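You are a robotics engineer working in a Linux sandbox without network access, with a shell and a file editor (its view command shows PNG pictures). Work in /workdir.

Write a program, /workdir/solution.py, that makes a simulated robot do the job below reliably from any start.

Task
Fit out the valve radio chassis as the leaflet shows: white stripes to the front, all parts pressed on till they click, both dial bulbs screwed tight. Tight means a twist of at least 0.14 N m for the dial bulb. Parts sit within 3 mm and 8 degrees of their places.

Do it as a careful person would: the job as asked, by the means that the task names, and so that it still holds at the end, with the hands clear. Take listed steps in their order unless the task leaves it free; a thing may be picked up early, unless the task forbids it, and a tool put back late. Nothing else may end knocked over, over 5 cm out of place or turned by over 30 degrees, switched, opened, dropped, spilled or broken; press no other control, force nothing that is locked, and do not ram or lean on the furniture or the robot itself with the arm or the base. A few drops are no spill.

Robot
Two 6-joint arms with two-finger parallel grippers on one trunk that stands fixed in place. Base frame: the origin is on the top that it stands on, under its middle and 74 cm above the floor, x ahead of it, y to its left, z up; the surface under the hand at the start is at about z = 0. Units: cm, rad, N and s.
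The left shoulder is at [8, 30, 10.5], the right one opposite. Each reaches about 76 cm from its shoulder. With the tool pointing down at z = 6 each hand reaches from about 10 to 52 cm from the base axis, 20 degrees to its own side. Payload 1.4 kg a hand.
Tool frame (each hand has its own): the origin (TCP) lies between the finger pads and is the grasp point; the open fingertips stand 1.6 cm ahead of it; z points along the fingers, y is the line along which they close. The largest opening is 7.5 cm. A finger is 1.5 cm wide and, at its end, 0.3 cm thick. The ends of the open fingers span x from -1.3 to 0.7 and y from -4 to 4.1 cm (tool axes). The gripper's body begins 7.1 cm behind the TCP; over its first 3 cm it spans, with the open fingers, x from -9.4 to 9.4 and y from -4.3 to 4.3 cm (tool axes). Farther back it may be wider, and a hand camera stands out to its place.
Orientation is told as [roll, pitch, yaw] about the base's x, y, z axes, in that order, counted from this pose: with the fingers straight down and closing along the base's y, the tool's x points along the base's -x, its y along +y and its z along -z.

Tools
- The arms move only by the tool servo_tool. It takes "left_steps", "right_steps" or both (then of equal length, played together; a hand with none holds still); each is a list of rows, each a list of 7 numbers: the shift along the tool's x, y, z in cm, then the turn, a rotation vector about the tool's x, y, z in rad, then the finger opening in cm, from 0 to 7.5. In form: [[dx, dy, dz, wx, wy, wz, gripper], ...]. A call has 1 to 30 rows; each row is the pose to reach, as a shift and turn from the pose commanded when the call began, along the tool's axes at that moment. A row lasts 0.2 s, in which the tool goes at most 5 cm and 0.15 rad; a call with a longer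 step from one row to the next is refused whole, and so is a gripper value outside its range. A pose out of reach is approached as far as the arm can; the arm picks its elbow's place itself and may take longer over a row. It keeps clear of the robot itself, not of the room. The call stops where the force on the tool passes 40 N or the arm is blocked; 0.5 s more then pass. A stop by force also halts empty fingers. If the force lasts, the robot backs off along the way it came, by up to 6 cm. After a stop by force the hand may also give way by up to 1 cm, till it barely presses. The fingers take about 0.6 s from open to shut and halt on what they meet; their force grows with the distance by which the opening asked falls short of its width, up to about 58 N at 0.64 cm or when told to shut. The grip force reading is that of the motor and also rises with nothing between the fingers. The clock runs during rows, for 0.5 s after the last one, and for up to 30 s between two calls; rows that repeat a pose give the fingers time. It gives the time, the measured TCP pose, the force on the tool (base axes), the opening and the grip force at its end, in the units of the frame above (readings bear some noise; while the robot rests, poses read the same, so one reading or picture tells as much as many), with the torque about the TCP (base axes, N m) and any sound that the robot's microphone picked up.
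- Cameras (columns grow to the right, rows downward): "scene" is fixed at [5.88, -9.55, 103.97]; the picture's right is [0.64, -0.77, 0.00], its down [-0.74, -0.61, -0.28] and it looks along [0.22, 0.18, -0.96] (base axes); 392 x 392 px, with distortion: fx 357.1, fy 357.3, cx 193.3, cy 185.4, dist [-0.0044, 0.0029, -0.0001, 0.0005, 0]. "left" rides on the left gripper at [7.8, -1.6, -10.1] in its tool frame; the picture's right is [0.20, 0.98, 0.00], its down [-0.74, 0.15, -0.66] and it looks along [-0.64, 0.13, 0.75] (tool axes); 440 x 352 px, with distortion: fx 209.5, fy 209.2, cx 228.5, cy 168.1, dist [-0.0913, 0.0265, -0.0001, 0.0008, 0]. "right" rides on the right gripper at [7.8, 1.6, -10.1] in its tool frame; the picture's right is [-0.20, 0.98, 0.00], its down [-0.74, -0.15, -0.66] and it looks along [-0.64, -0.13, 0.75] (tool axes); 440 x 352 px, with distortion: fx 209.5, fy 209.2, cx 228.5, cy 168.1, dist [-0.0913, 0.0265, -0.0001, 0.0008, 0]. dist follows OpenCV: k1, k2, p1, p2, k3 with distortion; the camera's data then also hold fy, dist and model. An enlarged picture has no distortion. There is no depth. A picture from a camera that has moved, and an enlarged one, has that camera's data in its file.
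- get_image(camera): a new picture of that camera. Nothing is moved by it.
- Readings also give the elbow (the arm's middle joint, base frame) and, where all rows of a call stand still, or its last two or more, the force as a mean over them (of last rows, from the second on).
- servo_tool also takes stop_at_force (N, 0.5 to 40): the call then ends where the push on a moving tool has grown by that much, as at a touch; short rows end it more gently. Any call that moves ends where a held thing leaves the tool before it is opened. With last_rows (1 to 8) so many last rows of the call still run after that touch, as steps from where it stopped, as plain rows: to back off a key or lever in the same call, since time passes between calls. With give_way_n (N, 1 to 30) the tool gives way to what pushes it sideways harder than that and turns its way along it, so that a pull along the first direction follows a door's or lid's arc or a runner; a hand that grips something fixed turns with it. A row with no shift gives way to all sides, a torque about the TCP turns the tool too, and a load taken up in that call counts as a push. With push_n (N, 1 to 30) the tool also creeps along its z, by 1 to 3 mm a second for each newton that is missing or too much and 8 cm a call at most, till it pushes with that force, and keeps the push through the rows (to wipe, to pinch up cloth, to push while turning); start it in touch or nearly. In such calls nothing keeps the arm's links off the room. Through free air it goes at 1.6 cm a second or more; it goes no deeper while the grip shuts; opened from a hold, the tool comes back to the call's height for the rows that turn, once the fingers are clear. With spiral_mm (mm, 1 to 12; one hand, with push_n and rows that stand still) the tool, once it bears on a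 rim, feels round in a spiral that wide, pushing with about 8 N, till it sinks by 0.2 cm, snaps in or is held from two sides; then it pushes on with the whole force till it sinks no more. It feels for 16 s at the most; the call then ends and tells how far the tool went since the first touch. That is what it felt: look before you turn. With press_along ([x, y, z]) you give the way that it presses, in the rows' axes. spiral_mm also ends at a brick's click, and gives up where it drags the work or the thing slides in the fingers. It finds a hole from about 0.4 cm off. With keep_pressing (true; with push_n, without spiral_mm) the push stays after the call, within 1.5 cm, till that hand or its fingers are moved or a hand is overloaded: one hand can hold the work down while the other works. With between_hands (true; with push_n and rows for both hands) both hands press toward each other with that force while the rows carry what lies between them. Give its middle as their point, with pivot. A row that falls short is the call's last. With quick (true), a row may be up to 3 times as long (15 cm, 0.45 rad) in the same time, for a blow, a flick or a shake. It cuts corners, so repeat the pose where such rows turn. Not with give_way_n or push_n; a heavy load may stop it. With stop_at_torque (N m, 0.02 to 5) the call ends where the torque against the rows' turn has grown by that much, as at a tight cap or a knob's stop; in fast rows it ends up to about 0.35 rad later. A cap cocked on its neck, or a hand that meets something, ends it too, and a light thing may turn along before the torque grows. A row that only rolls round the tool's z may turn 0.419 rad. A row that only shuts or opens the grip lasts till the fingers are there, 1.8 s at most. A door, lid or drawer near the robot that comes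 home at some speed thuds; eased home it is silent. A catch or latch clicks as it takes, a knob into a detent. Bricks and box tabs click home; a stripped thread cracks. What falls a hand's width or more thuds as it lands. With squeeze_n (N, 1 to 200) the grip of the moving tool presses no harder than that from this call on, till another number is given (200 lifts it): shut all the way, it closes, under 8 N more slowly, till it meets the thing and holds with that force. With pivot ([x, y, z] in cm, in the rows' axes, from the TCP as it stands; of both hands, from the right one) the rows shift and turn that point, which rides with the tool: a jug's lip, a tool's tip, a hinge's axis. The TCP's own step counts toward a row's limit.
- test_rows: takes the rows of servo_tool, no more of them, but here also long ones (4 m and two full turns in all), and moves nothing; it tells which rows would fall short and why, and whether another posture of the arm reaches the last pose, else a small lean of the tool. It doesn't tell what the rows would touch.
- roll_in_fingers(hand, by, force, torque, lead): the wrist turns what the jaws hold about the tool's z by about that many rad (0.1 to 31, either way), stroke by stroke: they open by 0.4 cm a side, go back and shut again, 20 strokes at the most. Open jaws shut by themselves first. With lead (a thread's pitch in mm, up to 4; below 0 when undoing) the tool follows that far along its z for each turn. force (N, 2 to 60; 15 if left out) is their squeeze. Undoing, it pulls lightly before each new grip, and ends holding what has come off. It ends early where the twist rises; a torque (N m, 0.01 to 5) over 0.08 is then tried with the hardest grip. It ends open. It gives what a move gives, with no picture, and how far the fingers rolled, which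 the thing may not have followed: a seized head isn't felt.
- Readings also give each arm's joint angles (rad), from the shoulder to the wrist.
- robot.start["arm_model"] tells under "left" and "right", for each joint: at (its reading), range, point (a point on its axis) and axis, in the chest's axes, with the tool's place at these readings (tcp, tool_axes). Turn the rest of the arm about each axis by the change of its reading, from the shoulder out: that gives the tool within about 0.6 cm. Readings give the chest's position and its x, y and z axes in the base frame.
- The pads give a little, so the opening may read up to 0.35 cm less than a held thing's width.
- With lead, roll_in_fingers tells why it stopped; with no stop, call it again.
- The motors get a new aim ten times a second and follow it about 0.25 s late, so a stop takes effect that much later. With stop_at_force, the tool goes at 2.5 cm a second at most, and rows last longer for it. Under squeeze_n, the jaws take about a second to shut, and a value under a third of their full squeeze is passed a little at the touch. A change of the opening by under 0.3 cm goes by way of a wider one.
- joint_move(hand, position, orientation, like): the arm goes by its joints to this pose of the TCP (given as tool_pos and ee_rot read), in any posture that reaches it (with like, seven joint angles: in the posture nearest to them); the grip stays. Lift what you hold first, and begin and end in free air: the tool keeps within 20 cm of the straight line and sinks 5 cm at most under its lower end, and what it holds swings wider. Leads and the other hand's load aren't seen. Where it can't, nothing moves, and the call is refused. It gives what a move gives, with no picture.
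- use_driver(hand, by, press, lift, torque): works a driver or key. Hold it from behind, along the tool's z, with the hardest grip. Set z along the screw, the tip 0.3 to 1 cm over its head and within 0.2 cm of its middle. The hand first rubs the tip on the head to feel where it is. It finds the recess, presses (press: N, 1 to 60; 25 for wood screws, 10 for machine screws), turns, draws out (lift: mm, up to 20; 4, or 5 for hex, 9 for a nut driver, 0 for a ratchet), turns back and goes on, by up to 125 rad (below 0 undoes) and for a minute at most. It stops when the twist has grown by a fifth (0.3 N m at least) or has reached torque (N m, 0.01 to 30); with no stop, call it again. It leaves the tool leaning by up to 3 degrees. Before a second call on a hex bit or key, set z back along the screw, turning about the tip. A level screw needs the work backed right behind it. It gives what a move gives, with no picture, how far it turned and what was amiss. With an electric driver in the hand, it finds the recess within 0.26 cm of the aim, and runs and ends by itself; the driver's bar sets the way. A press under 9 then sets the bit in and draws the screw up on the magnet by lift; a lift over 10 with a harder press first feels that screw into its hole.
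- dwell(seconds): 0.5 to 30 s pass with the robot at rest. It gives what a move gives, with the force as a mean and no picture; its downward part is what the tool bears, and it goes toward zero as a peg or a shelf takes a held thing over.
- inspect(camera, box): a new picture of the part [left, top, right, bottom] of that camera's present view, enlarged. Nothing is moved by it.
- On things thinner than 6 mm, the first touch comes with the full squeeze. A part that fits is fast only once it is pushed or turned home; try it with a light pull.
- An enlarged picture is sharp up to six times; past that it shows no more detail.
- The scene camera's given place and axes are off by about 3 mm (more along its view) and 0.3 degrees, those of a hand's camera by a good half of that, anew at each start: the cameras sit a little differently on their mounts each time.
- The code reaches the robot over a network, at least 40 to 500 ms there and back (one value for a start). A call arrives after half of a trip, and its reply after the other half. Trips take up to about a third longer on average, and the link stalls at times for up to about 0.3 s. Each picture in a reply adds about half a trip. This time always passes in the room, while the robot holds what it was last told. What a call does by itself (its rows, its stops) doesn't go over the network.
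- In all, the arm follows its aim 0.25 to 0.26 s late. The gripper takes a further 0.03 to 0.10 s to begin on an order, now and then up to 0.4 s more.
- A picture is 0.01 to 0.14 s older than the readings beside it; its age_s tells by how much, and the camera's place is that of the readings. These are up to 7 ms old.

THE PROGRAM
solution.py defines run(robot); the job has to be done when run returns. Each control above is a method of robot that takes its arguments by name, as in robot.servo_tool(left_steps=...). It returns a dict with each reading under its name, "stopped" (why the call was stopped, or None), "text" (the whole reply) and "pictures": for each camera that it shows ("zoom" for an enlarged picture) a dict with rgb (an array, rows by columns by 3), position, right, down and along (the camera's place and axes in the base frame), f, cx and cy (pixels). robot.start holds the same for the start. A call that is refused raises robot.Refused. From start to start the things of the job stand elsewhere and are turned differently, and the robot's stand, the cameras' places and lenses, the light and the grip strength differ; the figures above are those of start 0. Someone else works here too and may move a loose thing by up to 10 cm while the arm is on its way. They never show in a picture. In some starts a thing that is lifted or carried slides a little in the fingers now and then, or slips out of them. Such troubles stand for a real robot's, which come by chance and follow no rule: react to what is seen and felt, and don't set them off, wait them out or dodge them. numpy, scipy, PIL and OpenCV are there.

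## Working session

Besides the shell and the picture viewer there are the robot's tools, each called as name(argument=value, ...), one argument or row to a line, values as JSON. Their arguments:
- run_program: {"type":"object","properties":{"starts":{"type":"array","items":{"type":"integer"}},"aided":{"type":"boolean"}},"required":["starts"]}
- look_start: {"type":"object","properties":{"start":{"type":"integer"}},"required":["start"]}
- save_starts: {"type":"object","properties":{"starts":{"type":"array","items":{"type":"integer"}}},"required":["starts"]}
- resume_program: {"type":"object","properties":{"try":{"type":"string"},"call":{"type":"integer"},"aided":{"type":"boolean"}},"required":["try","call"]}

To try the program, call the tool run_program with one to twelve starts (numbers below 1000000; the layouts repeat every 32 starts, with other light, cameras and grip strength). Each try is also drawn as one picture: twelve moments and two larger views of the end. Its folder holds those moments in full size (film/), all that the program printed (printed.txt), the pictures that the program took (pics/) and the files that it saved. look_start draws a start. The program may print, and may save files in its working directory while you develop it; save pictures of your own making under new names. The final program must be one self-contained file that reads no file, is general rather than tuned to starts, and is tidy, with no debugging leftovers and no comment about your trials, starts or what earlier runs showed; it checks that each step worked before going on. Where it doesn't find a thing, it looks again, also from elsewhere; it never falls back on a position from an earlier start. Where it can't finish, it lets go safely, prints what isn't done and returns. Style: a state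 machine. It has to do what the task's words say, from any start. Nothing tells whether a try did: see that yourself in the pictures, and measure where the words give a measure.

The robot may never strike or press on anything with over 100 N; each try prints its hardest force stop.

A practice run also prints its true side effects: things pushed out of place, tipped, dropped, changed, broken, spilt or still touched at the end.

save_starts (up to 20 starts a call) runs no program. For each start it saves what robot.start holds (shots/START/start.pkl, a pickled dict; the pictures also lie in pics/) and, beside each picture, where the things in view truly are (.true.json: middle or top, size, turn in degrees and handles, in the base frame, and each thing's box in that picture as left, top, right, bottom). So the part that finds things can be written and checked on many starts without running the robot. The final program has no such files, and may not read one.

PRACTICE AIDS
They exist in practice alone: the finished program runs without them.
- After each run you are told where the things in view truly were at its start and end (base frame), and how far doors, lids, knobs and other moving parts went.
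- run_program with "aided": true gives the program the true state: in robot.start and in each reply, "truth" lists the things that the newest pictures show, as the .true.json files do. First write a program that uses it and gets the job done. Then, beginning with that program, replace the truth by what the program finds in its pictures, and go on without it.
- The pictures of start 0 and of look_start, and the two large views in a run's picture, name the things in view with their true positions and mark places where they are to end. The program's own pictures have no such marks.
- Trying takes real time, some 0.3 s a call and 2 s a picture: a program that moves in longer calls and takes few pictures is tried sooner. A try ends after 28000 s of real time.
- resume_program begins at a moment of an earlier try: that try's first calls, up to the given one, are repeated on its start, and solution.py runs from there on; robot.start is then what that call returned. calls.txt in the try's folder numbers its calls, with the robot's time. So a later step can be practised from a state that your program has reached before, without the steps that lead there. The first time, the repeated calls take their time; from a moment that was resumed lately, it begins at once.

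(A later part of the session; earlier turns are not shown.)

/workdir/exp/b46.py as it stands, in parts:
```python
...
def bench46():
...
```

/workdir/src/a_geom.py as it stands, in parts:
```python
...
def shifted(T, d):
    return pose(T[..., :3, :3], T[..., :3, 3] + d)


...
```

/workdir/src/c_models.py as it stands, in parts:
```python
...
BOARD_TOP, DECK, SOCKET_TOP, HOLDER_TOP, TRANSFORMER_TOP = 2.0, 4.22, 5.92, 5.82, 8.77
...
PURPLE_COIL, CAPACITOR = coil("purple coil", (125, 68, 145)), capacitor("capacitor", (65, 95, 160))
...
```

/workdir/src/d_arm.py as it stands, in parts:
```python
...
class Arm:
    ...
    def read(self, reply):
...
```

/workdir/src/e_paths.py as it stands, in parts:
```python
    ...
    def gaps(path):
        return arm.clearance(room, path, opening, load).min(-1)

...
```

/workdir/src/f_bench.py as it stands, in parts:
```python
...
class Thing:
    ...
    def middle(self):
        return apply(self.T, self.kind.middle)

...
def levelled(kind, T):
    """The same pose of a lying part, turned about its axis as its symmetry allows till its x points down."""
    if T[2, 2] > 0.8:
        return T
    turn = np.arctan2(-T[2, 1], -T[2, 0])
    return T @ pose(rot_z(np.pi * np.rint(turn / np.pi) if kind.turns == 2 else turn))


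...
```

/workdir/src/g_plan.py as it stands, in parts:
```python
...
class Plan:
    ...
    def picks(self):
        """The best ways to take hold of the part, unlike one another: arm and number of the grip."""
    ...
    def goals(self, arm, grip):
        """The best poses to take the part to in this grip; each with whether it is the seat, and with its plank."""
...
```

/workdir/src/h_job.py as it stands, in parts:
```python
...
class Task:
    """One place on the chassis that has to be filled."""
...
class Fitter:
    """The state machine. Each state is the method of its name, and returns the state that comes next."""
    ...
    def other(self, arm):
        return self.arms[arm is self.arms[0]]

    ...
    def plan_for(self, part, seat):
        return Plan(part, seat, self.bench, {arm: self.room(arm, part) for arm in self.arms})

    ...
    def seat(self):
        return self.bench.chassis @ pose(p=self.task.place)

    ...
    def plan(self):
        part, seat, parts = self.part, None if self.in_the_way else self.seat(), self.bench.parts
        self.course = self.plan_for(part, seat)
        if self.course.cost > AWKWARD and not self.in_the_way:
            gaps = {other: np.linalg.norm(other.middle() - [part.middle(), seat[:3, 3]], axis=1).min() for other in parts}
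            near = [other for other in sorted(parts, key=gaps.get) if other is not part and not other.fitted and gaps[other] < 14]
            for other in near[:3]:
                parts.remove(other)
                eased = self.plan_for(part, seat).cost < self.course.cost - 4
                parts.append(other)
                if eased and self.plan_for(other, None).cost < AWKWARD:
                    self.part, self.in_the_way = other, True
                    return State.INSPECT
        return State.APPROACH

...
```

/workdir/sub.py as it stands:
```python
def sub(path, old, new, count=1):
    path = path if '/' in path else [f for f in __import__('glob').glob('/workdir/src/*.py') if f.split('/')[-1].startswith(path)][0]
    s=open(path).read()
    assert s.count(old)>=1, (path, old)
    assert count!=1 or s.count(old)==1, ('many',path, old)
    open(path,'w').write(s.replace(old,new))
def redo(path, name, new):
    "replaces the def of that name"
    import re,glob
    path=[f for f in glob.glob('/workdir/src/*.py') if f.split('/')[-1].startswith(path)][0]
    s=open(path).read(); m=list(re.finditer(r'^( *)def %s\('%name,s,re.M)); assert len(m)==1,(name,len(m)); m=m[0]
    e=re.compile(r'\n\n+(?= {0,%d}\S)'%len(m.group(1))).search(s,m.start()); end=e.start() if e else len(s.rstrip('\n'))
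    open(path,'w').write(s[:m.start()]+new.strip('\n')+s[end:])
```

```bash
cd /workdir && cat src/g_plan.py && cat exp/x.py && cat exp/b46.py && cat exp/t131.py
```

```text
# ---------------------------------------------------------------- how to take a part to its seat
LEANS = np.radians([0, 10, 20, 30, 40, 44, 48, 55, 70, 90, 110, 130, 138])
FINGER_PLAY, STOP_COST = 0.9, 1.5
SLACK = np.r_[np.full(TIP_BALLS, 0.12), np.full(2 * len(FINGER_BALLS) - TIP_BALLS, 0.25), np.full(len(BODY_BALLS) + 9, 0.6), 0.15]


class Grips:
    """Tool poses on a kind of part. The exact ones come first; the rough ones only serve to fetch it from where it lies."""

    def __init__(self, kind):
        ways = [(lean, height, back) for lean in np.r_[LEANS, -LEANS[1:]] for height in kind.heights for back in kind.backs]
        count, period = len(kind.widths), len(kind.widths) // kind.turns
        way, azimuth = np.divmod(np.arange(len(ways) * count), count)
        lean, height, back = np.array(ways)[way].T
        exact = pose(rot_z(azimuth * 2 * np.pi / count) @ rot_y(-lean) @ TOOL_DOWN, np.outer(height, EZ)) @ pose(p=np.outer(-back, EZ))
        rough, widths, openings, costs = self.rough(kind)
        self.exact = np.arange(len(exact))
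        self.tools = np.concatenate([exact, rough])
        self.pinches = np.r_[np.outer(height, EZ), rough[:, :3, 3]]
        self.widths = np.r_[kind.widths[azimuth], widths]
        self.openings = np.r_[kind.widths[azimuth] + FINGER_PLAY, openings]
        self.costs = np.r_[0.3 * (back - kind.backs[0]), costs]
        # Grips that the part's symmetry makes alike share a key.
        self.keys = np.r_[way * period + azimuth % period, len(ways) * period + np.arange(len(rough))]

    @staticmethod
    def rough(kind, count=15000):
        rng = np.random.default_rng(0)
        centres, across, widths = (np.array(column)[np.arange(count) % len(column)] for column in zip(*kind.pinches))
        across = across * rng.choice([-1, 1], (count, 1))
        tilt, skew, cant, side = rng.uniform(-1, 1, (4, count)) * [[1.0], [0.45], [0.4], [0.3]]
        back, play = rng.uniform(0.3, 1.35, count), rng.uniform(0.5, np.minimum(7.4 - widths, 2.0))
        # Some come steeply from one side with the very fingertips, for a round part at the end of the arm's reach.
        flat = (across[:, 2] != 0) | (kind.turns == 2)
        steep = ~flat & (rng.random(count) < 0.4)
        cant = np.where(steep, 0.5 * np.sign(cant) + 0.6 * cant, np.where(flat, 0.37, 1) * cant)
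        tilt, back = np.where(steep, [0.4 * tilt, 0.87 + 0.35 * back], [tilt, back])
        upright = np.stack([np.cross(across, EX), across, np.tile(EX, (count, 1))], -1)
        R = upright @ rot(np.outer(cant, EX)) @ rot_z(skew) @ rot_y(tilt)
        tools = pose(R, centres) @ pose(p=np.c_[np.zeros(count), side, -back])
        own = Room(placed(kind.bulk, pose(p=20 * EZ)))
        gaps = own.clearance(moved_balls(shifted(tools, 20 * EZ), fingers_at(widths + play))).min(-1)
        costs = 0.6 + 1.5 * np.abs(skew) + 0.4 * back + np.exp(-np.maximum(gaps, 0) / 0.2) + 2 * (widths > 5) + 3 * steep
        return (column[gaps > 0.12] for column in (tools, widths, widths + play, costs))


grips_on = lru_cache(None)(Grips)


class Holds:
    """All the ways in which the hands can hold a part at some places with some of its grips, each with its cost."""

    def __init__(self, kind, places, among, rise, rooms, push=0.0):
        grips = grips_on(kind)
        ups = places[:, 2, :3].astype(np.float32)
        sideways, upward = (ups @ grips.tools[among, :3, axis].T.astype(np.float32) for axis in (1, 2))
        level = (np.abs(sideways) < 0.2) | (among >= len(grips.exact))
        free_below = (places[:, 2, 3:] > SOCKET_TOP) | (len(places) == 1)
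        pairs = np.argwhere(level & (upward < np.where(free_below, -0.05, -0.55)))
        found = [np.zeros((0, 10))]
        for number, (arm, room) in enumerate(rooms.items()):
            for chunk in np.array_split(pairs, 1 + len(pairs) // 3000):
                place, grip = chunk[:, 0], among[chunk[:, 1]]
                tools = places[place] @ grips.tools[grip]
                near = inverse(arm.side, tools)[1] > -0.2
                place, grip, tools = place[near], grip[near], tools[near]
                q, margin = arm.solve(tools)
                margin = np.minimum(margin, arm.solve(shifted(tools, rise * EZ))[1])
                place, grip, tools, q, margin = (column[margin > 0.025] for column in (place, grip, tools, q, margin))
                gaps = arm.clearance(room, q, grips.openings[grip], T=shifted(tools, -0.015 * push * EZ)) - SLACK
                if push:
                    gaps[:, -1] = np.minimum(gaps[:, -1], arm.guard(q + arm.give(q, places[place, :3, 3], push)))
                gap = gaps.min(-1)
                cost = (grips.costs[grip] + 0.9 * np.arccos(np.minimum(-tools[:, 2, 2], 1)) + 2 * np.abs(tools[:, 2, 1])
                        + 0.3 * np.abs(q[:, 4]) + 0.08 * np.abs(q[:, 5]) + np.exp(-margin / 0.08) + np.exp(-np.maximum(gap, -1) / 0.25)
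                        + 4 * np.exp(-np.maximum(gaps[:, -1], -1) / 0.6) + arm.shyness(q)
                        + (3 if push else 2) * np.exp((0.5 - np.maximum(q[:, 2], 0.4)) / 0.18))
                found.append(np.c_[place, grip, np.full(len(q), number), cost, q][gap > -0.25])
        found = np.vstack(found)
        self.place, self.grip, self.arm = found[:, :3].T.astype(int)
        self.places, self.cost, self.q = places, found[:, 3], found[:, 4:]
        self.key, self.key_count = 2 * grips.keys[self.grip] + self.arm, 2 * grips.keys.max() + 2

    def least_by_key(self, costs):
        least = np.full(self.key_count, np.inf)
        np.minimum.at(least, self.key, costs)
        return least

    def least_by_place(self, costs):
        least = np.full(len(self.places), np.inf)
        np.minimum.at(least, self.place, costs)
        return least


def free_spots(part, bench, count=14):
    """Open places on the mat, handy for both arms if may be."""
    cells = bench.cells(2.5)
    size = max(part.kind.radius, (part.kind.top + part.kind.tail) / 2) + 1.5
    inside = (apply(inv(bench.chassis), cells)[:, 1] < 34 - size) & (cells[:, 0] > size - 2) & (np.linalg.norm(cells, axis=1) > 14)
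    cells = cells[inside & (bench.level(cells) == 0)] * (1, 1, 0)
    around = cells[:, None] + np.vstack([share * size * circle(12) for share in (0, 0.5, 1)]) + 1.2 * EZ
    cells = cells[Room(bench.bulk(part)).clearance(np.dstack([around, np.zeros(around.shape[:2])])).min(1) > 0.9]
    reach = np.array([np.linalg.norm(cells - base, axis=1) for base in ARM_BASE.values()])
    costs, spots = np.abs(reach - 34).min(0) + 0.3 * np.clip(reach.max(0) - 45, 0, 15), []
    while len(spots) < count and np.isfinite(costs.min(initial=np.inf)):
        spots.append(cells[np.argmin(costs)])
        costs[np.linalg.norm(cells - spots[-1], axis=1) < 5.5] = np.inf
    return np.array(spots).reshape(-1, 3)


def resting_places(part, bench, lying):
    """Poses in which the part can be put down, and for each the plank in whose holes it then sits, if any."""
    kind, spots, room = part.kind, free_spots(part, bench)[:, None], Room(bench.bulk(part))
    turns = pose(rot_z(np.arange(6) * np.pi / 3))[:6 if kind.turns == 1 else 1]
    places = list(shifted(kind.rests(True) @ turns, spots).reshape(-1, 4, 4)) if kind.stands else []
    if lying:
        places += list(shifted(kind.rests(False), spots).reshape(-1, 4, 4))
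    if kind in BLOCKS or lying and len(spots) < 6:
        # A part that lies high can be taken from low down, and so be stood up with less lean.
        size = (kind.top + kind.tail) / 2 + 0.9
        around = np.c_[np.vstack([share * size * circle(12) + EZ for share in (0, 0.5, 1)]), np.zeros(36)]
        tops = [apply(thing.T, grid(-12, 12, 0, 0, 6, BOARD_TOP)) for thing in bench.furniture if thing.kind.top]
        for spot in np.vstack(tops + [apply(bench.chassis, (7.4, -13.0, TRANSFORMER_TOP))] * (kind in BLOCKS)):
            if room.clearance(np.r_[spot + 4 * EZ, 3.5]) > 0 and room.clearance(around + np.r_[spot, 0]).min() > 0.5:
                places += list(shifted(kind.rests(False), spot))
    planks = [None] * len(places)
    footprint = np.c_[np.vstack([share * kind.radius * circle(8) + 1.4 * EZ for share in (0.3, 1)]), np.zeros(16)]
    for plank in (thing for thing in bench.furniture if thing.kind is kind.holes[0]):
        for T in plank.T @ pose(p=[(x, y, BOARD_TOP) for x, y in kind.holes[1]]):
            if room.clearance(moved_balls(T, footprint)).min() > 0.3:
                places, planks = places + list(T @ turns), planks + [plank] * len(turns)
    return np.array(places).reshape(-1, 4, 4), planks


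class Plan:
    """Ways to take a part to its seat, at once or by putting it down between grips; with no seat, out of the way."""

    def __init__(self, part, seat, bench, rooms):
        self.part, self.seat, self.bench, self.rooms, self.arms = part, seat, bench, rooms, list(rooms)
        kind = part.kind
        self.grips = grips_on(kind)
        among = self.grips.exact if part.upright() else np.arange(len(self.grips.tools))
        self.starts = Holds(kind, part.T[None], among, kind.lift, rooms)
        self.seats = Holds(kind, np.reshape([] if seat is None else seat, (-1, 4, 4)), self.grips.exact, kind.rise + 0.4, rooms, 0.7 * kind.push)
        self.stops, self.planks, self.stop_costs = None, [], None
        self.direct = bool(kind.stripe is None or part.stripe_seen)
        self.finishing = self.seats.least_by_key(self.seats.cost)
        self.costs = self.starts.cost + (self.finishing[self.starts.key] if self.direct else np.inf)
        if len(self.costs) and self.costs.min() > 3.5:
            self.costs = np.minimum(self.costs, self.starts.cost + self.weigh_stops()[self.starts.key])
        self.cost = self.costs.min(initial=np.inf)

    def weigh_stops(self):
        """For each way of holding: the least cost of going on by way of a stop."""
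        kind, (places, self.planks) = self.part.kind, resting_places(self.part, self.bench, not self.part.upright())
        among = np.union1d(self.grips.exact, self.starts.grip[np.argsort(self.starts.cost)[:30]])
        stops = self.stops = Holds(kind, places, among, kind.lift, self.rooms)
        direct = (places[stops.place, 2, 2] > 0.7) | (kind.stripe is None)
        stopping = np.full(stops.key_count, np.inf)
        for _ in range(3):
            onward = np.minimum(np.where(direct, self.finishing[stops.key], np.inf), stopping[stops.key])
            value = stops.least_by_place(stops.cost + onward) if self.seat is not None else self.nuisance(places)
            self.stop_costs = stops.cost + STOP_COST + value[stops.place]
            stopping = stops.least_by_key(self.stop_costs)
        return stopping

    def nuisance(self, places):
        """How much the part would still be in the way at these places."""
        return 20 * np.exp(-np.linalg.norm(places[:, :2, 3] - self.part.T[:2, 3], axis=1) / 4) + 2 * (places[:, 2, 2] < 0.7)

    def picks(self):
        """The best ways to take hold of the part, unlike one another: arm and number of the grip."""
        starts, costs = self.starts, self.costs.copy()
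        for _ in range(min(np.isfinite(costs).sum(), 30)):
            k = np.argmin(costs)
            if costs[k] > self.cost + 3:
                return
            yield self.arms[starts.arm[k]], starts.grip[k]
            costs += 0.7 * kinship(starts.q, starts.q[k], 0.3) * (starts.arm == starts.arm[k])
            costs[k] = np.inf

    def goals(self, arm, grip):
        """The best poses to take the part to in this grip; each with whether it is the seat, and with its plank."""
        key, offers = 2 * self.grips.keys[grip] + self.arms.index(arm), []
        for holds in [self.seats] * self.direct + [self.stops] * (self.stops is not None):
            seated = holds is self.seats
            costs = holds.cost if seated else self.stop_costs
            for k in np.flatnonzero((holds.key == key) & np.isfinite(costs)):
                T = holds.places[holds.place[k]] @ self.grips.tools[holds.grip[k]] @ inv(self.grips.tools[grip])
                shyness = arm.shyness(arm.solve(T @ self.grips.tools[grip])[0]) if arm.troubles else 0
                offers.append((costs[k] + shyness, T, seated, None if seated else self.planks[holds.place[k]]))
        return [offer[1:] for offer in sorted(offers, key=lambda offer: offer[0])[:12]]

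    def refuges(self, arm, grip):
        """Poses in which the part can be put down in this grip, whatever may come next; told as goals are."""
        kind = self.part.kind
        places, planks = resting_places(self.part, self.bench, LIES[0] in USUAL[kind][2])
        holds = Holds(kind, places, np.array([grip]), kind.lift, {arm: self.rooms[arm]})
        for k in holds.place[np.argsort(holds.cost)[:6]]:
            yield places[k], False, planks[k]
MOST_MISHAPS=14
exec(open('/workdir/exp/tl.py').read())
import re
np.set_printoptions(precision=2,suppress=True,linewidth=200)
for a in arms: a.barred_on=lambda p:None
def bench46():
    b=Bench(); b.surveyed=True; b.chassis=pose(p=(27.2,41.7,0)); k=0
    for l in open('/workdir/runs/032_start46/out.txt'):
        m=re.match(r' +found (.*?) \[(.*?)\] \[(.*?)\]',l)
        if m:
            P=np.array(m[2].split(),float)+(1.25,-1.05,0); yaw,t=np.radians(np.array(m[3].split(),float))
            if k<6: b.furniture.append(Thing(FURNITURE[k],pose(rot_z(yaw),P))); k+=1
            elif t<.5: b.parts.append(Thing(KN[m[1]],pose(rot_z(yaw),P)))
    T=pose(rot_z(np.radians(-46)))@CAPACITOR.lying; p=Thing(CAPACITOR,shifted(T,np.array([56.9,69.6,0])-apply(T,2.65*EZ)*(1,1,0))); b.parts.append(p)
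    return b,p
exec(open('/workdir/exp/b46.py').read())
import collections
for d in ((0,0),(-.7,-.7),(-2,-2)):
    b,p=bench46(); p.T=levelled(p.kind,shifted(p.T,(*d,0))); a,o=arms; room=Room(b.bulk(p)+o.bulk(o.parking)); G=grips_on(p.kind)
    T=p.T@G.tools; q,m=a.solve(T); m2=a.solve(shifted(T,1.9*EZ))[1]; g=a.clearance(room,q,G.openings,T=T)-SLACK
    tip=g[:,:TIP_BALLS+12].min(1)>-.25
    print(d,(m>.025).sum(),(m2>.025).sum(),((m>.025)&tip).sum(),((m2>.025)&tip).sum(),collections.Counter(NAMES[i] if x>-.25 else NAMES[i]+'!' for i,x in zip(g[(m>.025)&tip].argmin(1),g[(m>.025)&tip].min(1))))
    k=np.flatnonzero((m>.025)&tip)
    for i in k[np.argsort(-g[k].min(1))[:6]]: print('   ',q[i],'m %.2f %.2f'%(m[i],m2[i]),NAMES[g[i].argmin()],'%.2f'%g[i].min(),a.balls(q[i],G.openings[i])[min(g[i].argmin(),len(NAMES)-2)])
```

```bash
cd /workdir && sed -n 288,404p src/h_job.py; cat exp/tl.py; cat exp/t130.py
```

```text
    def target(self, height=0.0):
        return shifted(self.base() @ self.goal, height * EZ)

    def height(self):
        """How far the held part is above its goal."""
        return (self.arm.hand() @ self.hold)[2, 3] - self.target()[2, 3]

    def lower(self, height, speed=0.1, push=0.0):
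        arm = self.arm
        path = arm.solve(blend(arm.hand(), self.target(height) @ inv(self.hold), np.linspace(0, 1, 7)))[0]
        arm.glide(path, speed, push, self.target()[:3, 3], rest=1)

    def align(self, height):
        arm, tip = self.arm, apply(self.target(height), -self.part.kind.tail * EZ)
        if arm.solve(self.target(height) @ inv(self.hold))[1] < -0.02:
            raise Mishap(f"the place for the {self.part.kind.name} is out of reach")
        self.lower(height)
        arm.settle(self.target(height) @ inv(self.hold), tip, 0.05)
        if np.linalg.norm(apply(arm.hand() @ self.hold, -self.part.kind.tail * EZ)[:2] - tip[:2]) > 0.5:
            raise Mishap(f"the {self.part.kind.name} can't be brought over its place")

    def stir(self, height, radius):
        """Feels for the holes in a circle while pressing lightly."""
        phase = np.linspace(0, 4 * np.pi, 29)
        swell = np.minimum(np.minimum(phase, phase[::-1]) / 2, 1)
        turns = 0.4 * radius * swell * np.sin(1.5 * phase) * (self.part.kind.turns < AZIMUTHS)
        shifts = radius * swell[:, None] * rot_z(phase)[:, :, 0]
        path = self.arm.solve(self.target(height) @ pose(rot_z(turns), shifts) @ inv(self.hold))[0]
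        self.arm.trace(path, 1.5, self.target()[:3, 3])

    def strokes(self, pinch):
        """The ways to turn a bulb, the best first: an arm and its tool's poses along one stroke."""
        turns, offers = np.arange(-2 * np.pi, 2 * np.pi, 0.1), []
        for arm in self.arms:
            for lean in (0, 0.25, -0.25, 0.5, -0.5):
                tools = pose(rot_z(-turns) @ rot_y(lean) @ TOOL_DOWN, pinch) @ pose(p=-1.15 * EZ)
                q, margin = arm.solve(tools)
                gaps = arm.clearance(self.room(arm, self.part), q, 2.6)
                free = (margin > 0.04) & (gaps.min(-1) > 0.3) & (gaps[:, -1] > 1.1) & (gaps[:, TIP_BALLS:].min(-1) > 0.7)
                for run in np.split(np.arange(len(turns)), np.flatnonzero(np.diff(free)) + 1):
                    if free[run[0]] and len(run) > 5:
                        stroke = run[max(len(run) - 30, 0) // 2:][:30]
                        worth = np.log(len(stroke)) + 0.25 * (arm is self.arm) - 2.5 * abs(lean) - 0.3 * arm.shyness(q[stroke[0]])
                        offers.append((worth, arm, tools[stroke]))
        return [offer[1:] for offer in sorted(offers, key=lambda offer: -offer[0])]

    # the states
    def find_chassis(self):
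        for arm in self.arms:
            self.park(arm)
        fit = seek_chassis(View(self.robot.get_image(camera="scene")["pictures"]["scene"]))
        spots = upward(grid(15, 40, -30, 55, 4, DECK))
        needs = np.ones(len(spots))
        for _ in range(8):
            if fit.score > 0.38 and fit.count > 150:
                self.bench.chassis = fit.T
                return State.CALIBRATE
            needs *= 1 - 0.8 * self.look_out(self.arms, spots, needs, 35)
            fit = seek_chassis(self.arm.look())
        return State.FINISH

    def calibrate(self):
        spots, self.views = upward(apply(self.bench.chassis, grid(-8, 8, -14, 14, 4, SOCKET_TOP))), []
        for arm in self.arms:
            nears = [30, 20, 15]
            for _ in range(6):
                if nears:
                    self.look_out([arm], spots, np.ones(len(spots)), nears[0])
                    view = arm.look()
                    if self.sight_chassis(view, 70 if len(nears) == 3 else 50):
                        self.views.append((arm, view))
                        nears.pop(0)
            if len(nears) == 3:
                raise Mishap(f"the {arm.side} hand doesn't see the chassis")
        return State.SURVEY

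    def survey(self):
        bench = self.bench
        spots = upward(bench.cells(3))
        needs = np.ones(len(spots))
        for _ in range(13):
            needs *= 1 - 0.85 * self.look_out(self.arms, spots, needs, 32)
            self.views.append((self.arm, self.arm.look()))
            self.sight_chassis(self.views[-1][1])
            self.views[-1][1].maps = None
        for arm in self.arms:
            arm.gain[:] = white_balance([view for owner, view in self.views if owner is arm], bench)
        views, self.views = [view for _, view in self.views], []
        for kind in FURNITURE:
            bench.furniture.append(Thing(kind, seek_furniture(kind, views, bench)))
        seek_parts(views, bench)
        bench.surveyed = True
        return State.SEARCH

    def search(self):
        bench = self.bench
        spots = upward(bench.cells(3))
        needs = np.ones(len(spots))
        if self.lost_at is not None:
            needs = 0.01 + np.exp(-(np.linalg.norm(spots[:, :2] - self.lost_at[:2], axis=1) / 11) ** 2)
        for _ in range(12):
            if not any(map(bench.missing, KIT)):
                break
            needs *= 1 - 0.8 * self.look_out(self.arms, spots, needs, 24)
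            view = self.arm.look()
            self.sight_chassis(view)
            self.follow_planks(view)
            seek_parts([view], bench, anywhere=True)
        else:
            bench.mistakes = []
        self.lost_at = None
        return State.CHOOSE

    def choose(self):
        uncovered = [task.place[:2] for task in self.tasks if not task.done and task.kind is not CAN]
        for task in self.tasks:
            if not task.done and task.tries < MOST_TRIES and not (task.kind is CAN and task.place[:2] in uncovered):
exec(open('/workdir/dev.py').read()); load_src()
KN={k.name:k for k in KIT}
class Rb: start=pickle.load(open('/workdir/shots/0/start.pkl','rb'))
arms=[Arm(Rb,s) for s in('left','right')]
def restore(d):
    b=Bench(); b.chassis=d['chassis']; b.surveyed=True; b.furniture=[Thing(FURNITURE[i],T) for i,T in d['furniture']]; b.parts=[Thing(KN[k],T) for k,T,_ in d['parts']]
    for p,(_,_,f) in zip(b.parts,d['parts']): p.fitted=bool(f)
    for a,s in zip(arms,d.get('arms',[])): a.errors,a.doubt,a.joints,a.gain,a.width=s['errors'],s['doubt'],s['joints'],s['gain'],s['width']; a.aim=a.joints
    return b
def load(run,n): return list(stream('/workdir/runs/%s_start%d'%(run,n)))
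def snap(L,call): return restore([d for d in L if d['name']=='snap' and d['call']<=call][-1])
def view(L,n): return toview([d for d in L if d.get('n')==n and 'png' in d][0])
def callpath(L,c):
    C=[d for d in L if d['name']=='call']; k=[i for i,d in enumerate(C) if d['call']==c][0]; d=C[k]
    side=[s for s in('left','right') if s+'_steps' in d['kw']][0]; rows=np.array(d['kw'][side+'_steps'])
    T=pose_from_reading(side,C[k-1]['r'])@pose(rot(rows[:,3:6]),rows[:,:3]); return arms[side=='right'],inverse(side,T)[0],rows[:,6],d
def tilt(T): return np.degrees([np.arctan2(T[1,0],T[0,0]),np.arccos(np.clip(T[2,2],-1,1))]).round(0)
NAMES=['f%d'%(i//2) for i in range(2*len(FINGER_BALLS))]+['body%d'%i for i in range(len(BODY_BALLS))]+['cam%d'%i for i in range(3)]+['yawm','wrist','f25','f50','f75','elbow','guard']
def save(ims,c=2,path='/workdir/tmp/s.png'):
    h,w=ims[0].shape[:2]; ims=[cv2.resize(i,(w,h)) for i in ims]
    while len(ims)%c: ims.append(ims[0]*0)
    cv2.imwrite(path,np.vstack([np.hstack(ims[i:i+c]) for i in range(0,len(ims),c)]))
exec(open('/workdir/exp/b46.py').read())
for d in ((0,0),(.5,.5),(-.7,-.7),(1,1)):
    b,p=bench46(); p.T=levelled(p.kind,shifted(p.T,(*d,0))); seat=b.chassis@pose(p=(7.2,7.2,SOCKET_TOP)); t=time.process_time(); b.parts.remove(min(b.parts,key=lambda t:np.linalg.norm(t.T[:2,3]-(44,70.5))))
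    rooms={a:Room(b.bulk(p)+o.bulk(o.parking)) for a,o in(arms,arms[::-1])}; full={a:Room(b.bulk()+o.bulk(o.parking)) for a,o in(arms,arms[::-1])}
    pl=Plan(p,seat,b,rooms); G=pl.grips; print(d,'cost',pl.cost,len(pl.starts.cost),len(G.tools),'%.1fs'%(time.process_time()-t))
    for (a,g),_ in zip(pl.picks(),range(4)):
        q=a.solve(p.T@G.tools[g])[0]; rungs,room=way_out(a,full[a],q,G.openings[g]); a.joints=a.parking.copy()
        c=a.clearance(rooms[a],q,G.openings[g]); goal=pl.goals(a,g)[0]
        print('   ',g,q,'room %.2f'%room,len(rungs),rungs[:,2],'gap %.2f'%c.min(),NAMES[c.argmin()],'open %.1f'%G.openings[g],route(a,full[a],rungs[-1],7.5) is not None,goal[0][:3,3],goal[0][2,2].round(1))
```

```bash
cd /workdir && cat exp/dbg.py; cat exp/sum.py; grep -n "def shyness" -A8 src/d_arm.py; grep -n "def way_out" -A22 src/e_paths.py
```

```text
# ---- development logging
import pickle,time,sys
np.set_printoptions(precision=2,suppress=True,linewidth=190)
OUT=open('out.txt','w',buffering=1); LOGF=open('log.pk','wb'); NOW=dict(clock=0,n=0,state='',view=None,truth=None,call=0)
def say(*a): print(*a,file=OUT)
def dump(**d): pickle.dump(d,LOGF); LOGF.flush()
def deg(d): return np.asarray(d)*[1,1,1,57.3,57.3,57.3]
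def snapshot(f):
    b=f.bench
    return dict(chassis=b.chassis,furniture=[(FURNITURE.index(t.kind),t.T) for t in b.furniture],parts=[(t.kind.name,t.T,t.fitted) for t in b.parts],
                arms=[dict(errors=a.errors,doubt=a.doubt,joints=a.joints,gain=a.gain,width=a.width) for a in f.arms])
def flush_view():
    if NOW['view']:
        v,d=NOW['view']; NOW['view']=None
        dump(name=d.pop('state'),png=cv2.imencode('.png',v.rgb)[1],camera=v.camera,focal=v.focal,centre=v.centre,dist=v.dist,blockers=v.blockers.bodies,gain=v.gain,**d)
class Spy:
    def __init__(s,robot): s.robot=robot; s.start=robot.start; s.Refused=robot.Refused
    def __getattr__(s,name):
        def call(**kw):
            flush_view(); r=getattr(s.robot,name)(**kw); NOW['call']+=1; NOW['clock']=r.get('clock',NOW['clock'])
            if name in('get_image','inspect'): NOW['truth']=r.get('truth')
            extra=[l for l in r['text'].split('\n') if l and not l.startswith(('clock','left_','right_','chest','pictur','left joints','right joints','truth'))] if name not in('get_image','inspect','test_rows') else 0
            if 'left_joint angles' in r: dump(name='call',call=NOW['call'],what=name,state=NOW['state'],kw=kw,r={k:v for k,v in r.items() if k not in('pictures','truth','text')})
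            extra=extra and [l for l in extra if 'joints allow' not in l and 'stops so far' not in l]
            if extra: say('      !',NOW['clock'],extra)
            return r
        return call
_look=Arm.look
def look(s,*a,**k):
    v=_look(s,*a,**k); NOW['n']+=1; NOW['view']=(v,dict(state=NOW['state'],n=NOW['n'],side=s.side,joints=s.joints,truth=NOW['truth'],fits=[])); return v
Arm.look=look
_learn=Arm.learn
def learn(s,fit,T,*a):
    say('      learn %.2f n%d s%.1f'%(fit.score,fit.count,fit.surprise),deg(difference(fit.T,T))); return _learn(s,fit,T,*a)
Arm.learn=learn
_route=route
def route(arm,room,goal,*a):
    r=_route(arm,room,goal,*a)
    if r is None: say('      no route',arm.side,arm.joints,goal); dump(name='noroute',side=arm.side,joints=arm.joints,goal=goal,args=a,errors=arm.errors,room=room.__dict__)
    return r
_sc=Fitter.sight_chassis
def sc(s,*a,**k):
    r=_sc(s,*a,**k)
    if not r: say('      chassis not seen, view',NOW['n'])
    return r
Fitter.sight_chassis=sc
def tilt(T): return np.degrees([np.arctan2(T[1,0],T[0,0]),np.arccos(np.clip(T[2,2],-1,1))])
def wrap(cls,name,after):
    f=getattr(cls,name)
    def g(s,*a,**k):
        r=f(s,*a,**k); after(s,r,*a,**k); return r
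    setattr(cls,name,g)
def off(s):
    d=deg(difference(s.arm.hand()@s.hold,s.target())); return 'off %s F %s w %.2f'%(d,s.arm.force,s.arm.width)
wrap(Fitter,'lower',lambda s,r,*a,**k: say('    lower',np.array(a),off(s)) if len(a)>1 else 0)
wrap(Fitter,'align',lambda s,r,*a: say('    align',np.array(a),off(s)))
wrap(Fitter,'stir',lambda s,r,*a: say('    stir',np.array(a),off(s)))
wrap(Fitter,'sight_load',lambda s,r,v: (say('    load',deg(difference(s.hold,s.first_hold))),NOW['view'] and NOW['view'][1]['fits'].append((s.part.kind.name,s.arm.hand()@s.hold))))
wrap(Fitter,'sight_thing',lambda s,r,t,*a: (say('    thing',t.kind.name,r,t.T[:3,3],tilt(t.T)),NOW['view'] and NOW['view'][1]['fits'].append((t.kind.name,t.T))))
wrap(Fitter,'sight_chassis',lambda s,r,*a: NOW['view'] and NOW['view'][1]['fits'].append(('chassis',s.bench.chassis)))
wrap(Fitter,'follow_chassis',lambda s,r: say('    follow chassis',r,s.bench.chassis[:3,3]))
wrap(Fitter,'sits',lambda s,r,v,w: (say('    sits',r),NOW['view'] and NOW['view'][1]['fits'].append((s.part.kind.name,s.part.T))))
wrap(Fitter,'plan_for',lambda s,r,part,seat: say('    plan',part.kind.name,'cost %.2f'%r.cost,'stops' if r.stops else 'direct',len(r.starts.cost),len(r.seats.cost)))
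wrap(Fitter,'approach',lambda s,r: say('    pick',s.arm.side,s.grip_number,'of',len(s.course.grips.exact),'z',(s.part.T@s.course.grips.tools[s.grip_number])[:3,2]))
wrap(Fitter,'carry',lambda s,r: say('    goal',s.seated,s.plank and s.plank.kind.name,s.target()[:3,3],tilt(s.target()),'q',s.arm.joints))
wrap(Fitter,'come_down',lambda s,r,q,o: say('    down',deg(difference(s.arm.hand(),s.arm.hand(q))),s.arm.force))
wrap(Fitter,'press',lambda s,r: say('    pressed',s.arm.snapped,off(s)))
wrap(Fitter,'check',lambda s,r: s.task.done or say('    FAILED',s.task.kind.name))
wrap(Fitter,'survey',lambda s,r: [say('    found',t.kind.name,t.T[:3,3],tilt(t.T)) for t in s.bench.things()])
wrap(Arm,'grip',lambda s,r,*a: say('    grip',a,s.width))
wrap(Arm,'glide',lambda s,r,path,speed,push=0,*a,**k: say('    twist %.2f'%s.twist,'z %.2f'%s.hand()[2,3]) if NOW['state']=='screw' and push else 0)
_fit_shape=fit_shape
def fit_shape(shape,*a,**k):
    r=_fit_shape(shape,*a,**k); who=sys._getframe(1).f_code.co_name
    if who in('sight_load','sits'): say('      %s %.2f n%d s%.1f'%(who,r.score,r.count,r.surprise),deg(difference(r.T,a[0])))
    return r
_search_shape=search_shape
def search_shape(shape,*a,**k):
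    r=_search_shape(shape,*a,**k); who=sys._getframe(1).f_code.co_name
    if who!='sight_chassis' or r.score<.33 or r.surprise>2.3: say('      search %s %.2f n%d s%.1f'%(who,r.score,r.count,r.surprise),'view',NOW['n'])
    return r
_stripe_turn=stripe_turn
def stripe_turn(*a):
    r=_stripe_turn(*a); say('    stripe',r,'view',NOW['n']); return r
def spy_state(name):
    f=getattr(Fitter,name)
    def g(s):
        NOW['state']=name; task=getattr(s,'task',None)
        say('%s %s t%.0f call %d view %d cpu %.0f'%(name.upper(),task.kind.name if task else '',NOW['clock'],NOW['call'],NOW['n'],time.process_time()))
        if name in('choose','finish','search'): flush_view(); dump(name='snap',state=name,call=NOW['call'],**snapshot(s))
        try: return f(s)
        except Exception as e: say('   ##',repr(e)); raise
    setattr(Fitter,name,g)
for st in State:
    if hasattr(Fitter,st.name.lower()): spy_state(st.name.lower())
def run(robot):
    f=Fitter(Spy(robot)); import os; n=int(os.getcwd().split('start')[-1])
    if n in ONLY: f.tasks=[t for t in f.tasks if any(w in t.kind.name for w in ONLY[n].split())]
    try: f.run()
    except Exception:
        import traceback; say('CRASH',traceback.format_exc()); print('CRASH')
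    finally: flush_view()
MOST_MISHAPS=10; ONLY={}
wrap(Arm,'allowed',lambda s,r,q: say('    allowed',r,'%.1f'%guard_gap(s.side,q),q) if guard_gap(s.side,q)<=1 else 0)
wrap(Fitter,'release',lambda s,r: say('    DONE',s.task.kind.name) if s.task.done else 0)
wrap(Fitter,'screw',lambda s,r: say('    DONE',s.task.kind.name) if s.task.done else 0)
wrap(Fitter,'grip',lambda s,r: say('    lifted F',s.arm.force))
wrap(Fitter,'search',lambda s,r: say('    missing',[k.name for k in set(KIT) if s.bench.missing(k)]))
_pins_side=pins_side
def pins_side(*a):
    r=_pins_side(*a); say('    pins',r,'view',NOW['n']); return r
_shift=Bench.shift
def shift(s,thing,T,but=None):
    if thing.kind in(BOARD,RACK) and np.linalg.norm(difference(T,thing.T)*[1,1,1,15,15,15])>.9: say('    plank moved',thing.kind.name,deg(difference(T,thing.T)))
    _shift(s,thing,T,but)
Bench.shift=shift
"""sum.py RUN [starts]: one line per task"""
import sys,glob,re
runs=sorted(glob.glob('/workdir/runs/%s_start*'%sys.argv[1]),key=lambda r:int(r.split('start')[-1]))
want=[a for a in sys.argv[2:] if a.isdigit()]; allt='all' in sys.argv
AB=dict(INSPECT='i',PLAN='',APPROACH='a',GRIP='g',CARRY='',SET_DOWN='d',INSERT='n',PRESS='p',RELEASE='',SCREW='w',CHECK='',RECOVER='R',SEARCH='S',PUT_BY='B',CHOOSE=' ',FINISH='F')
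for r in runs:
    n=r.split('start')[-1]
    if want and n not in want: continue
    out=[];cur=None;t=0
    for l in open(r+'/out.txt'):
        m=re.match(r'([A-Z_]+) (.*?) ?t(\d+) call (\d+) view (\d+) cpu (\d+)',l)
        if m:
            st,name,t=m.group(1),m.group(2),int(m.group(3)); cpu=m.group(6)
            if st not in('CHOOSE','FINISH','CHECK') and name and (cur is None or cur['name']!=name or cur['done']): cur=dict(name=name,t=t,s='',done=0,call=m.group(4)); out.append(cur)
            if cur and not cur['done']: cur['s']+=AB.get(st,''); cur['e']=t
        elif cur is None: 
            if 'missing' in l and '[]' not in l: print('  ',l.strip())
        elif l.startswith('    DONE'): cur['done']=1
        elif '##' in l: cur['s']+='{%s}'%re.sub(r"Mishap|[()\"']|the |stopped in row \d+ \w+ hand: |; .*|"+cur['name'],'',l.strip()[3:])[:34]
        elif l.startswith('    stir'): cur['s']+='~'
        elif 'FAILED' in l: cur['s']+='X'
        elif 'no route' in l: cur['s']+='r'
        elif 'allowed False' in l: cur['s']+='!'
        elif 'thing' in l and 'False' in l: cur['s']+='?'
        elif 'follow chassis' in l: cur['s']+='C'
        elif l.startswith('    missing') and '[]' not in l: cur['s']+='M'
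    plain=lambda c:c['done'] and re.fullmatch(r'iagn~?p|iagn~ w',c['s'].strip())
    print('%s: t%d cpu%s done %d/%d'%(n,t,cpu,sum(c['done'] for c in out),len(out)),' '.join('%s%s'%(c['e']-c['t'],'~'*c['s'].count('~')) for c in out if plain(c)))
    for c in out:
        if not plain(c): print('    %s %s @%d %ds: %s'%('ok ' if c['done'] else 'BAD',c['name'],c['t'],c['e']-c['t'],re.sub(r'r{4,}','r+',c['s'].strip())[:260]))
294:    def shyness(self, q):
295-        """A cost for postures like those in which something has gone wrong."""
296-        return sum(2.5 * kinship(q, other, 0.2) for other in self.troubles)
297-
298-    def bulk(self, q):
299-        """This arm as something for the other one to keep clear of."""
300-        points = arm_chain(self.side, q)[1]
301-        upper = [np.r_[points[1] + s * (points[2] - points[1]), 5.0] for s in (0, 0.25, 0.5, 0.75)]
302-        balls = np.vstack([self.balls(q, 7.5)[2 * len(FINGER_BALLS) - 8:], upper, np.r_[self.hand(q)[:3, 3], 4.0]])
28:def way_out(arm, room, q, opening):
29-    """The rungs that raise the hand from around a thing till it is clear, open or shut; and the least room on the way."""
30-    rungs = ladder(arm, q, np.zeros(3))
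31-    narrow, shut, wide = (arm.clearance(room, rungs, width).min(-1) for width in (opening, 0.0, 7.5))
32-    clear = np.minimum(np.minimum(shut, wide), 1.2)
33-    best = np.argmax(clear - 0.05 * np.arange(len(clear)))
34-    count = max(best + 1, 3)
35-    return rungs[:count], min(narrow[1:count].min(initial=9), clear[best] - 0.45)
36-
37-
38-def misses(nodes, q):
39-    """By how much the straight links between postures miss one more."""
40-    spans, towards = (nodes - nodes[:, None]) * JOINT_COSTS, ((q - nodes) * JOINT_COSTS)[:, None]
41-    share = np.clip((towards * spans).sum(-1) / ((spans * spans).sum(-1) + 1e-9), 0, 1)
42-    return np.linalg.norm(towards - share[..., None] * spans, axis=-1)
43-
44-
45-def route(arm, room, goal, opening, load=NO_LOAD):
46-    """A clear path of joint angles from where the arm is to a goal, with a speed for each point; None if there is none."""
47-    def gaps(path):
48-        return arm.clearance(room, path, opening, load).min(-1)
49-
50-    def lowest(path):
```

```bash
cd /workdir && cat > tmp/e119.py <<'EOF'
from sub import *
sub('h', """                eased = self.plan_for(part, seat).cost < self.course.cost - 4
                parts.append(other)
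""", """                freed = self.plan_for(part, seat)
                parts.append(other)
                eased = freed.cost < self.course.cost - 4 or len(self.course.starts.cost) < min(len(freed.starts.cost), 4)
""")
EOF
PYTHONPATH=. python tmp/e119.py
cat > exp/t132.py <<'EOF'
exec(open('/workdir/exp/b46.py').read())
for d in ((0,0),(.5,.5),(-.7,-.7),(1,1)):
    b,p=bench46(); p.T=levelled(p.kind,shifted(p.T,(*d,0))); t=time.process_time()
    f=Fitter.__new__(Fitter); f.bench=b; f.arms=arms; f.part=p; f.in_the_way=False; f.task=Task(CAPACITOR,(7.2,7.2,SOCKET_TOP))
    s=f.plan(); print(d,s,f.part.kind.name,f.part.T[:3,3],f.course.cost,len(f.course.starts.cost),'%.1f'%(time.process_time()-t))
    if f.in_the_way:
        f.plan(); a,g=next(f.course.picks()); print('   ',f.course.cost,[(x[0][:3,3],x[2] and x[2].kind.name) for x in f.course.goals(a,g)[:2]])
EOF
python exp/t132.py
```

```text
Traceback (most recent call last):
  File "/workdir/exp/t132.py", line 4, in <module>
    f=Fitter.__new__(Fitter); f.bench=b; f.arms=arms; f.part=p; f.in_the_way=False; f.task=Task(CAPACITOR,(7.2,7.2,SOCKET_TOP))
      ^^^^^^
NameError: name 'Fitter' is not defined. Did you mean: 'filter'?
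```

```bash
cd /workdir && grep -n "def load_src" -A6 dev.py; sed -i "1a exec(open('/workdir/src/h_job.py').read())" exp/t132.py && python exp/t132.py
```

```text
99:def load_src(names='c_models d_arm e_paths f_bench g_plan'):
100-    for f in names.split():
101-        if os.path.exists(f'/workdir/src/{f}.py'): exec(compile(open(f'/workdir/src/{f}.py').read(),f,'exec'),globals())
102-def start_truth(n,views=()):
103-    out=[]
104-    for things in [json.load(open(f))['things'] for f in glob.glob(f'/workdir/shots/{n%32}/pics/*.true.json')]+[v.info.get('truth') or [] for v in views]:
105-        for t in things:
(0, 0) State.APPROACH capacitor [55.06 71.51  1.5 ] 22.545738205524664 1 0.8
(0.5, 0.5) State.APPROACH capacitor [55.56 72.01  1.5 ] inf 0 0.1
(-0.7, -0.7) State.APPROACH capacitor [54.36 70.81  1.5 ] inf 0 0.1
(1, 1) State.APPROACH capacitor [56.06 72.51  1.5 ] inf 0 0.1
```

```bash
cd /workdir && cat > exp/t133.py <<'EOF'
exec(open('/workdir/exp/b46.py').read())
exec(open('/workdir/src/h_job.py').read())
b,p=bench46(); p.T=levelled(p.kind,p.T)
f=Fitter.__new__(Fitter); f.bench=b; f.arms=arms; f.part=p; f.in_the_way=False; f.task=Task(CAPACITOR,(7.2,7.2,SOCKET_TOP))
for o in sorted(b.parts,key=lambda o:np.linalg.norm(o.middle()-p.middle()))[1:5]:
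    b.parts.remove(o); fr=f.plan_for(p,f.seat()); b.parts.append(o)
    print(o.kind.name,o.middle(),np.linalg.norm(o.middle()-p.middle()),fr.cost,len(fr.starts.cost),f.plan_for(o,None).cost)
EOF
python exp/t133.py
```

```text
screening can [44.12 70.45  9.19] 15.627436222553692 20.60428885528083 7 3.691104428443756
black valve [37.78 70.94  7.97] 20.982124417913994 22.545738205524664 1 22.421539574881574
gold valve [31.37 71.35  7.96] 27.15812572659724 22.545738205524664 1 22.475225229279673
clear valve [30.81 64.4   3.04] 27.228783425621128 22.545738205524664 1 21.088409049397207
```

```bash
cd /workdir && cat > tmp/e120.py <<'EOF'
from sub import *
sub('h', """            gaps = {other: np.linalg.norm(other.middle() - [part.middle(), seat[:3, 3]], axis=1).min() for other in parts}
            near = [other for other in sorted(parts, key=gaps.get) if other is not part and not other.fitted and gaps[other] < 14]
""", """            gaps = {other: np.linalg.norm(other.middle()[:2] - [part.middle()[:2], seat[:2, 3]], axis=1).min() for other in parts}
            near = [other for other in sorted(parts, key=gaps.get) if other is not part and not other.fitted and gaps[other] < 16]
""")
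EOF
PYTHONPATH=. python tmp/e120.py; python exp/t132.py; grep -n "force" src/*.py; awk 'length>140{print FILENAME": "FNR": "$0}' src/*.py; head -20 src/a_geom.py
```

```text
(0, 0) State.INSPECT screening can [44.12 70.45  1.99] 22.545738205524664 1 1.6
    3.691104428443756 [(array([ 7.2, 68.2, -0. ]), None), (array([ 4.7, 63.2, -0. ]), None)]
(0.5, 0.5) State.INSPECT screening can [44.12 70.45  1.99] inf 0 0.8
    3.691104428443756 [(array([ 7.2, 68.2, -0. ]), None), (array([ 4.7, 63.2, -0. ]), None)]
(-0.7, -0.7) State.INSPECT screening can [44.12 70.45  1.99] inf 0 0.8
    3.691104428443756 [(array([ 7.2, 68.2, -0. ]), None), (array([ 4.7, 63.2, -0. ]), None)]
(1, 1) State.INSPECT screening can [44.12 70.45  1.99] inf 0 0.7
    3.691104428443756 [(array([ 7.2, 68.2, -0. ]), None), (array([ 4.7, 63.2, -0. ]), None)]
src/d_arm.py:146:        self.force = np.array(reply.get(self.side + "_mean force", reply[self.side + "_force"]))
src/c_models.py: 124: BOARD = plank("board", (5.0, -25.6, 0), {1.15: COIL_HOLES, 0.55: BULB_HOLES, 0.27: [(x, y + d) for x, y in BLOCK_HOLES for d in (0.95, -0.95)]})
src/d_arm.py: 47:     (0, 3.9, 1.4, 0.05), (-0.6, 5.1, -4.6, 1.1), (-5, 5.1, -4.9, 0.85), (-8, 5.1, -7, 1.1), (-0.8, 2.9, -8.3, 1.15), (-7.9, 2.9, -8.3, 1.0))]
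src/e_paths.py: 114:                 lengths[misses(nodes, barred) < 0.3 * min(np.linalg.norm((nodes[[0, len(up)]] - barred) * JOINT_COSTS, axis=1).min(), 0.6) + 1e-6] = 0
src/g_plan.py: 146:         self.seats = Holds(kind, np.reshape([] if seat is None else seat, (-1, 4, 4)), self.grips.exact, kind.rise + 0.4, rooms, 0.7 * kind.push)
import re
from enum import Enum
from functools import lru_cache
from itertools import chain

import numpy as np
import cv2
from scipy.sparse.csgraph import dijkstra
from scipy.spatial import ConvexHull
from scipy.spatial.transform import Rotation

EX, EY, EZ = np.eye(3)
TOOL_DOWN = np.diag([-1.0, 1.0, -1.0])


def unit(v):
    return v / np.maximum(np.linalg.norm(v, axis=-1, keepdims=True), 1e-12)


def rot(v):
```

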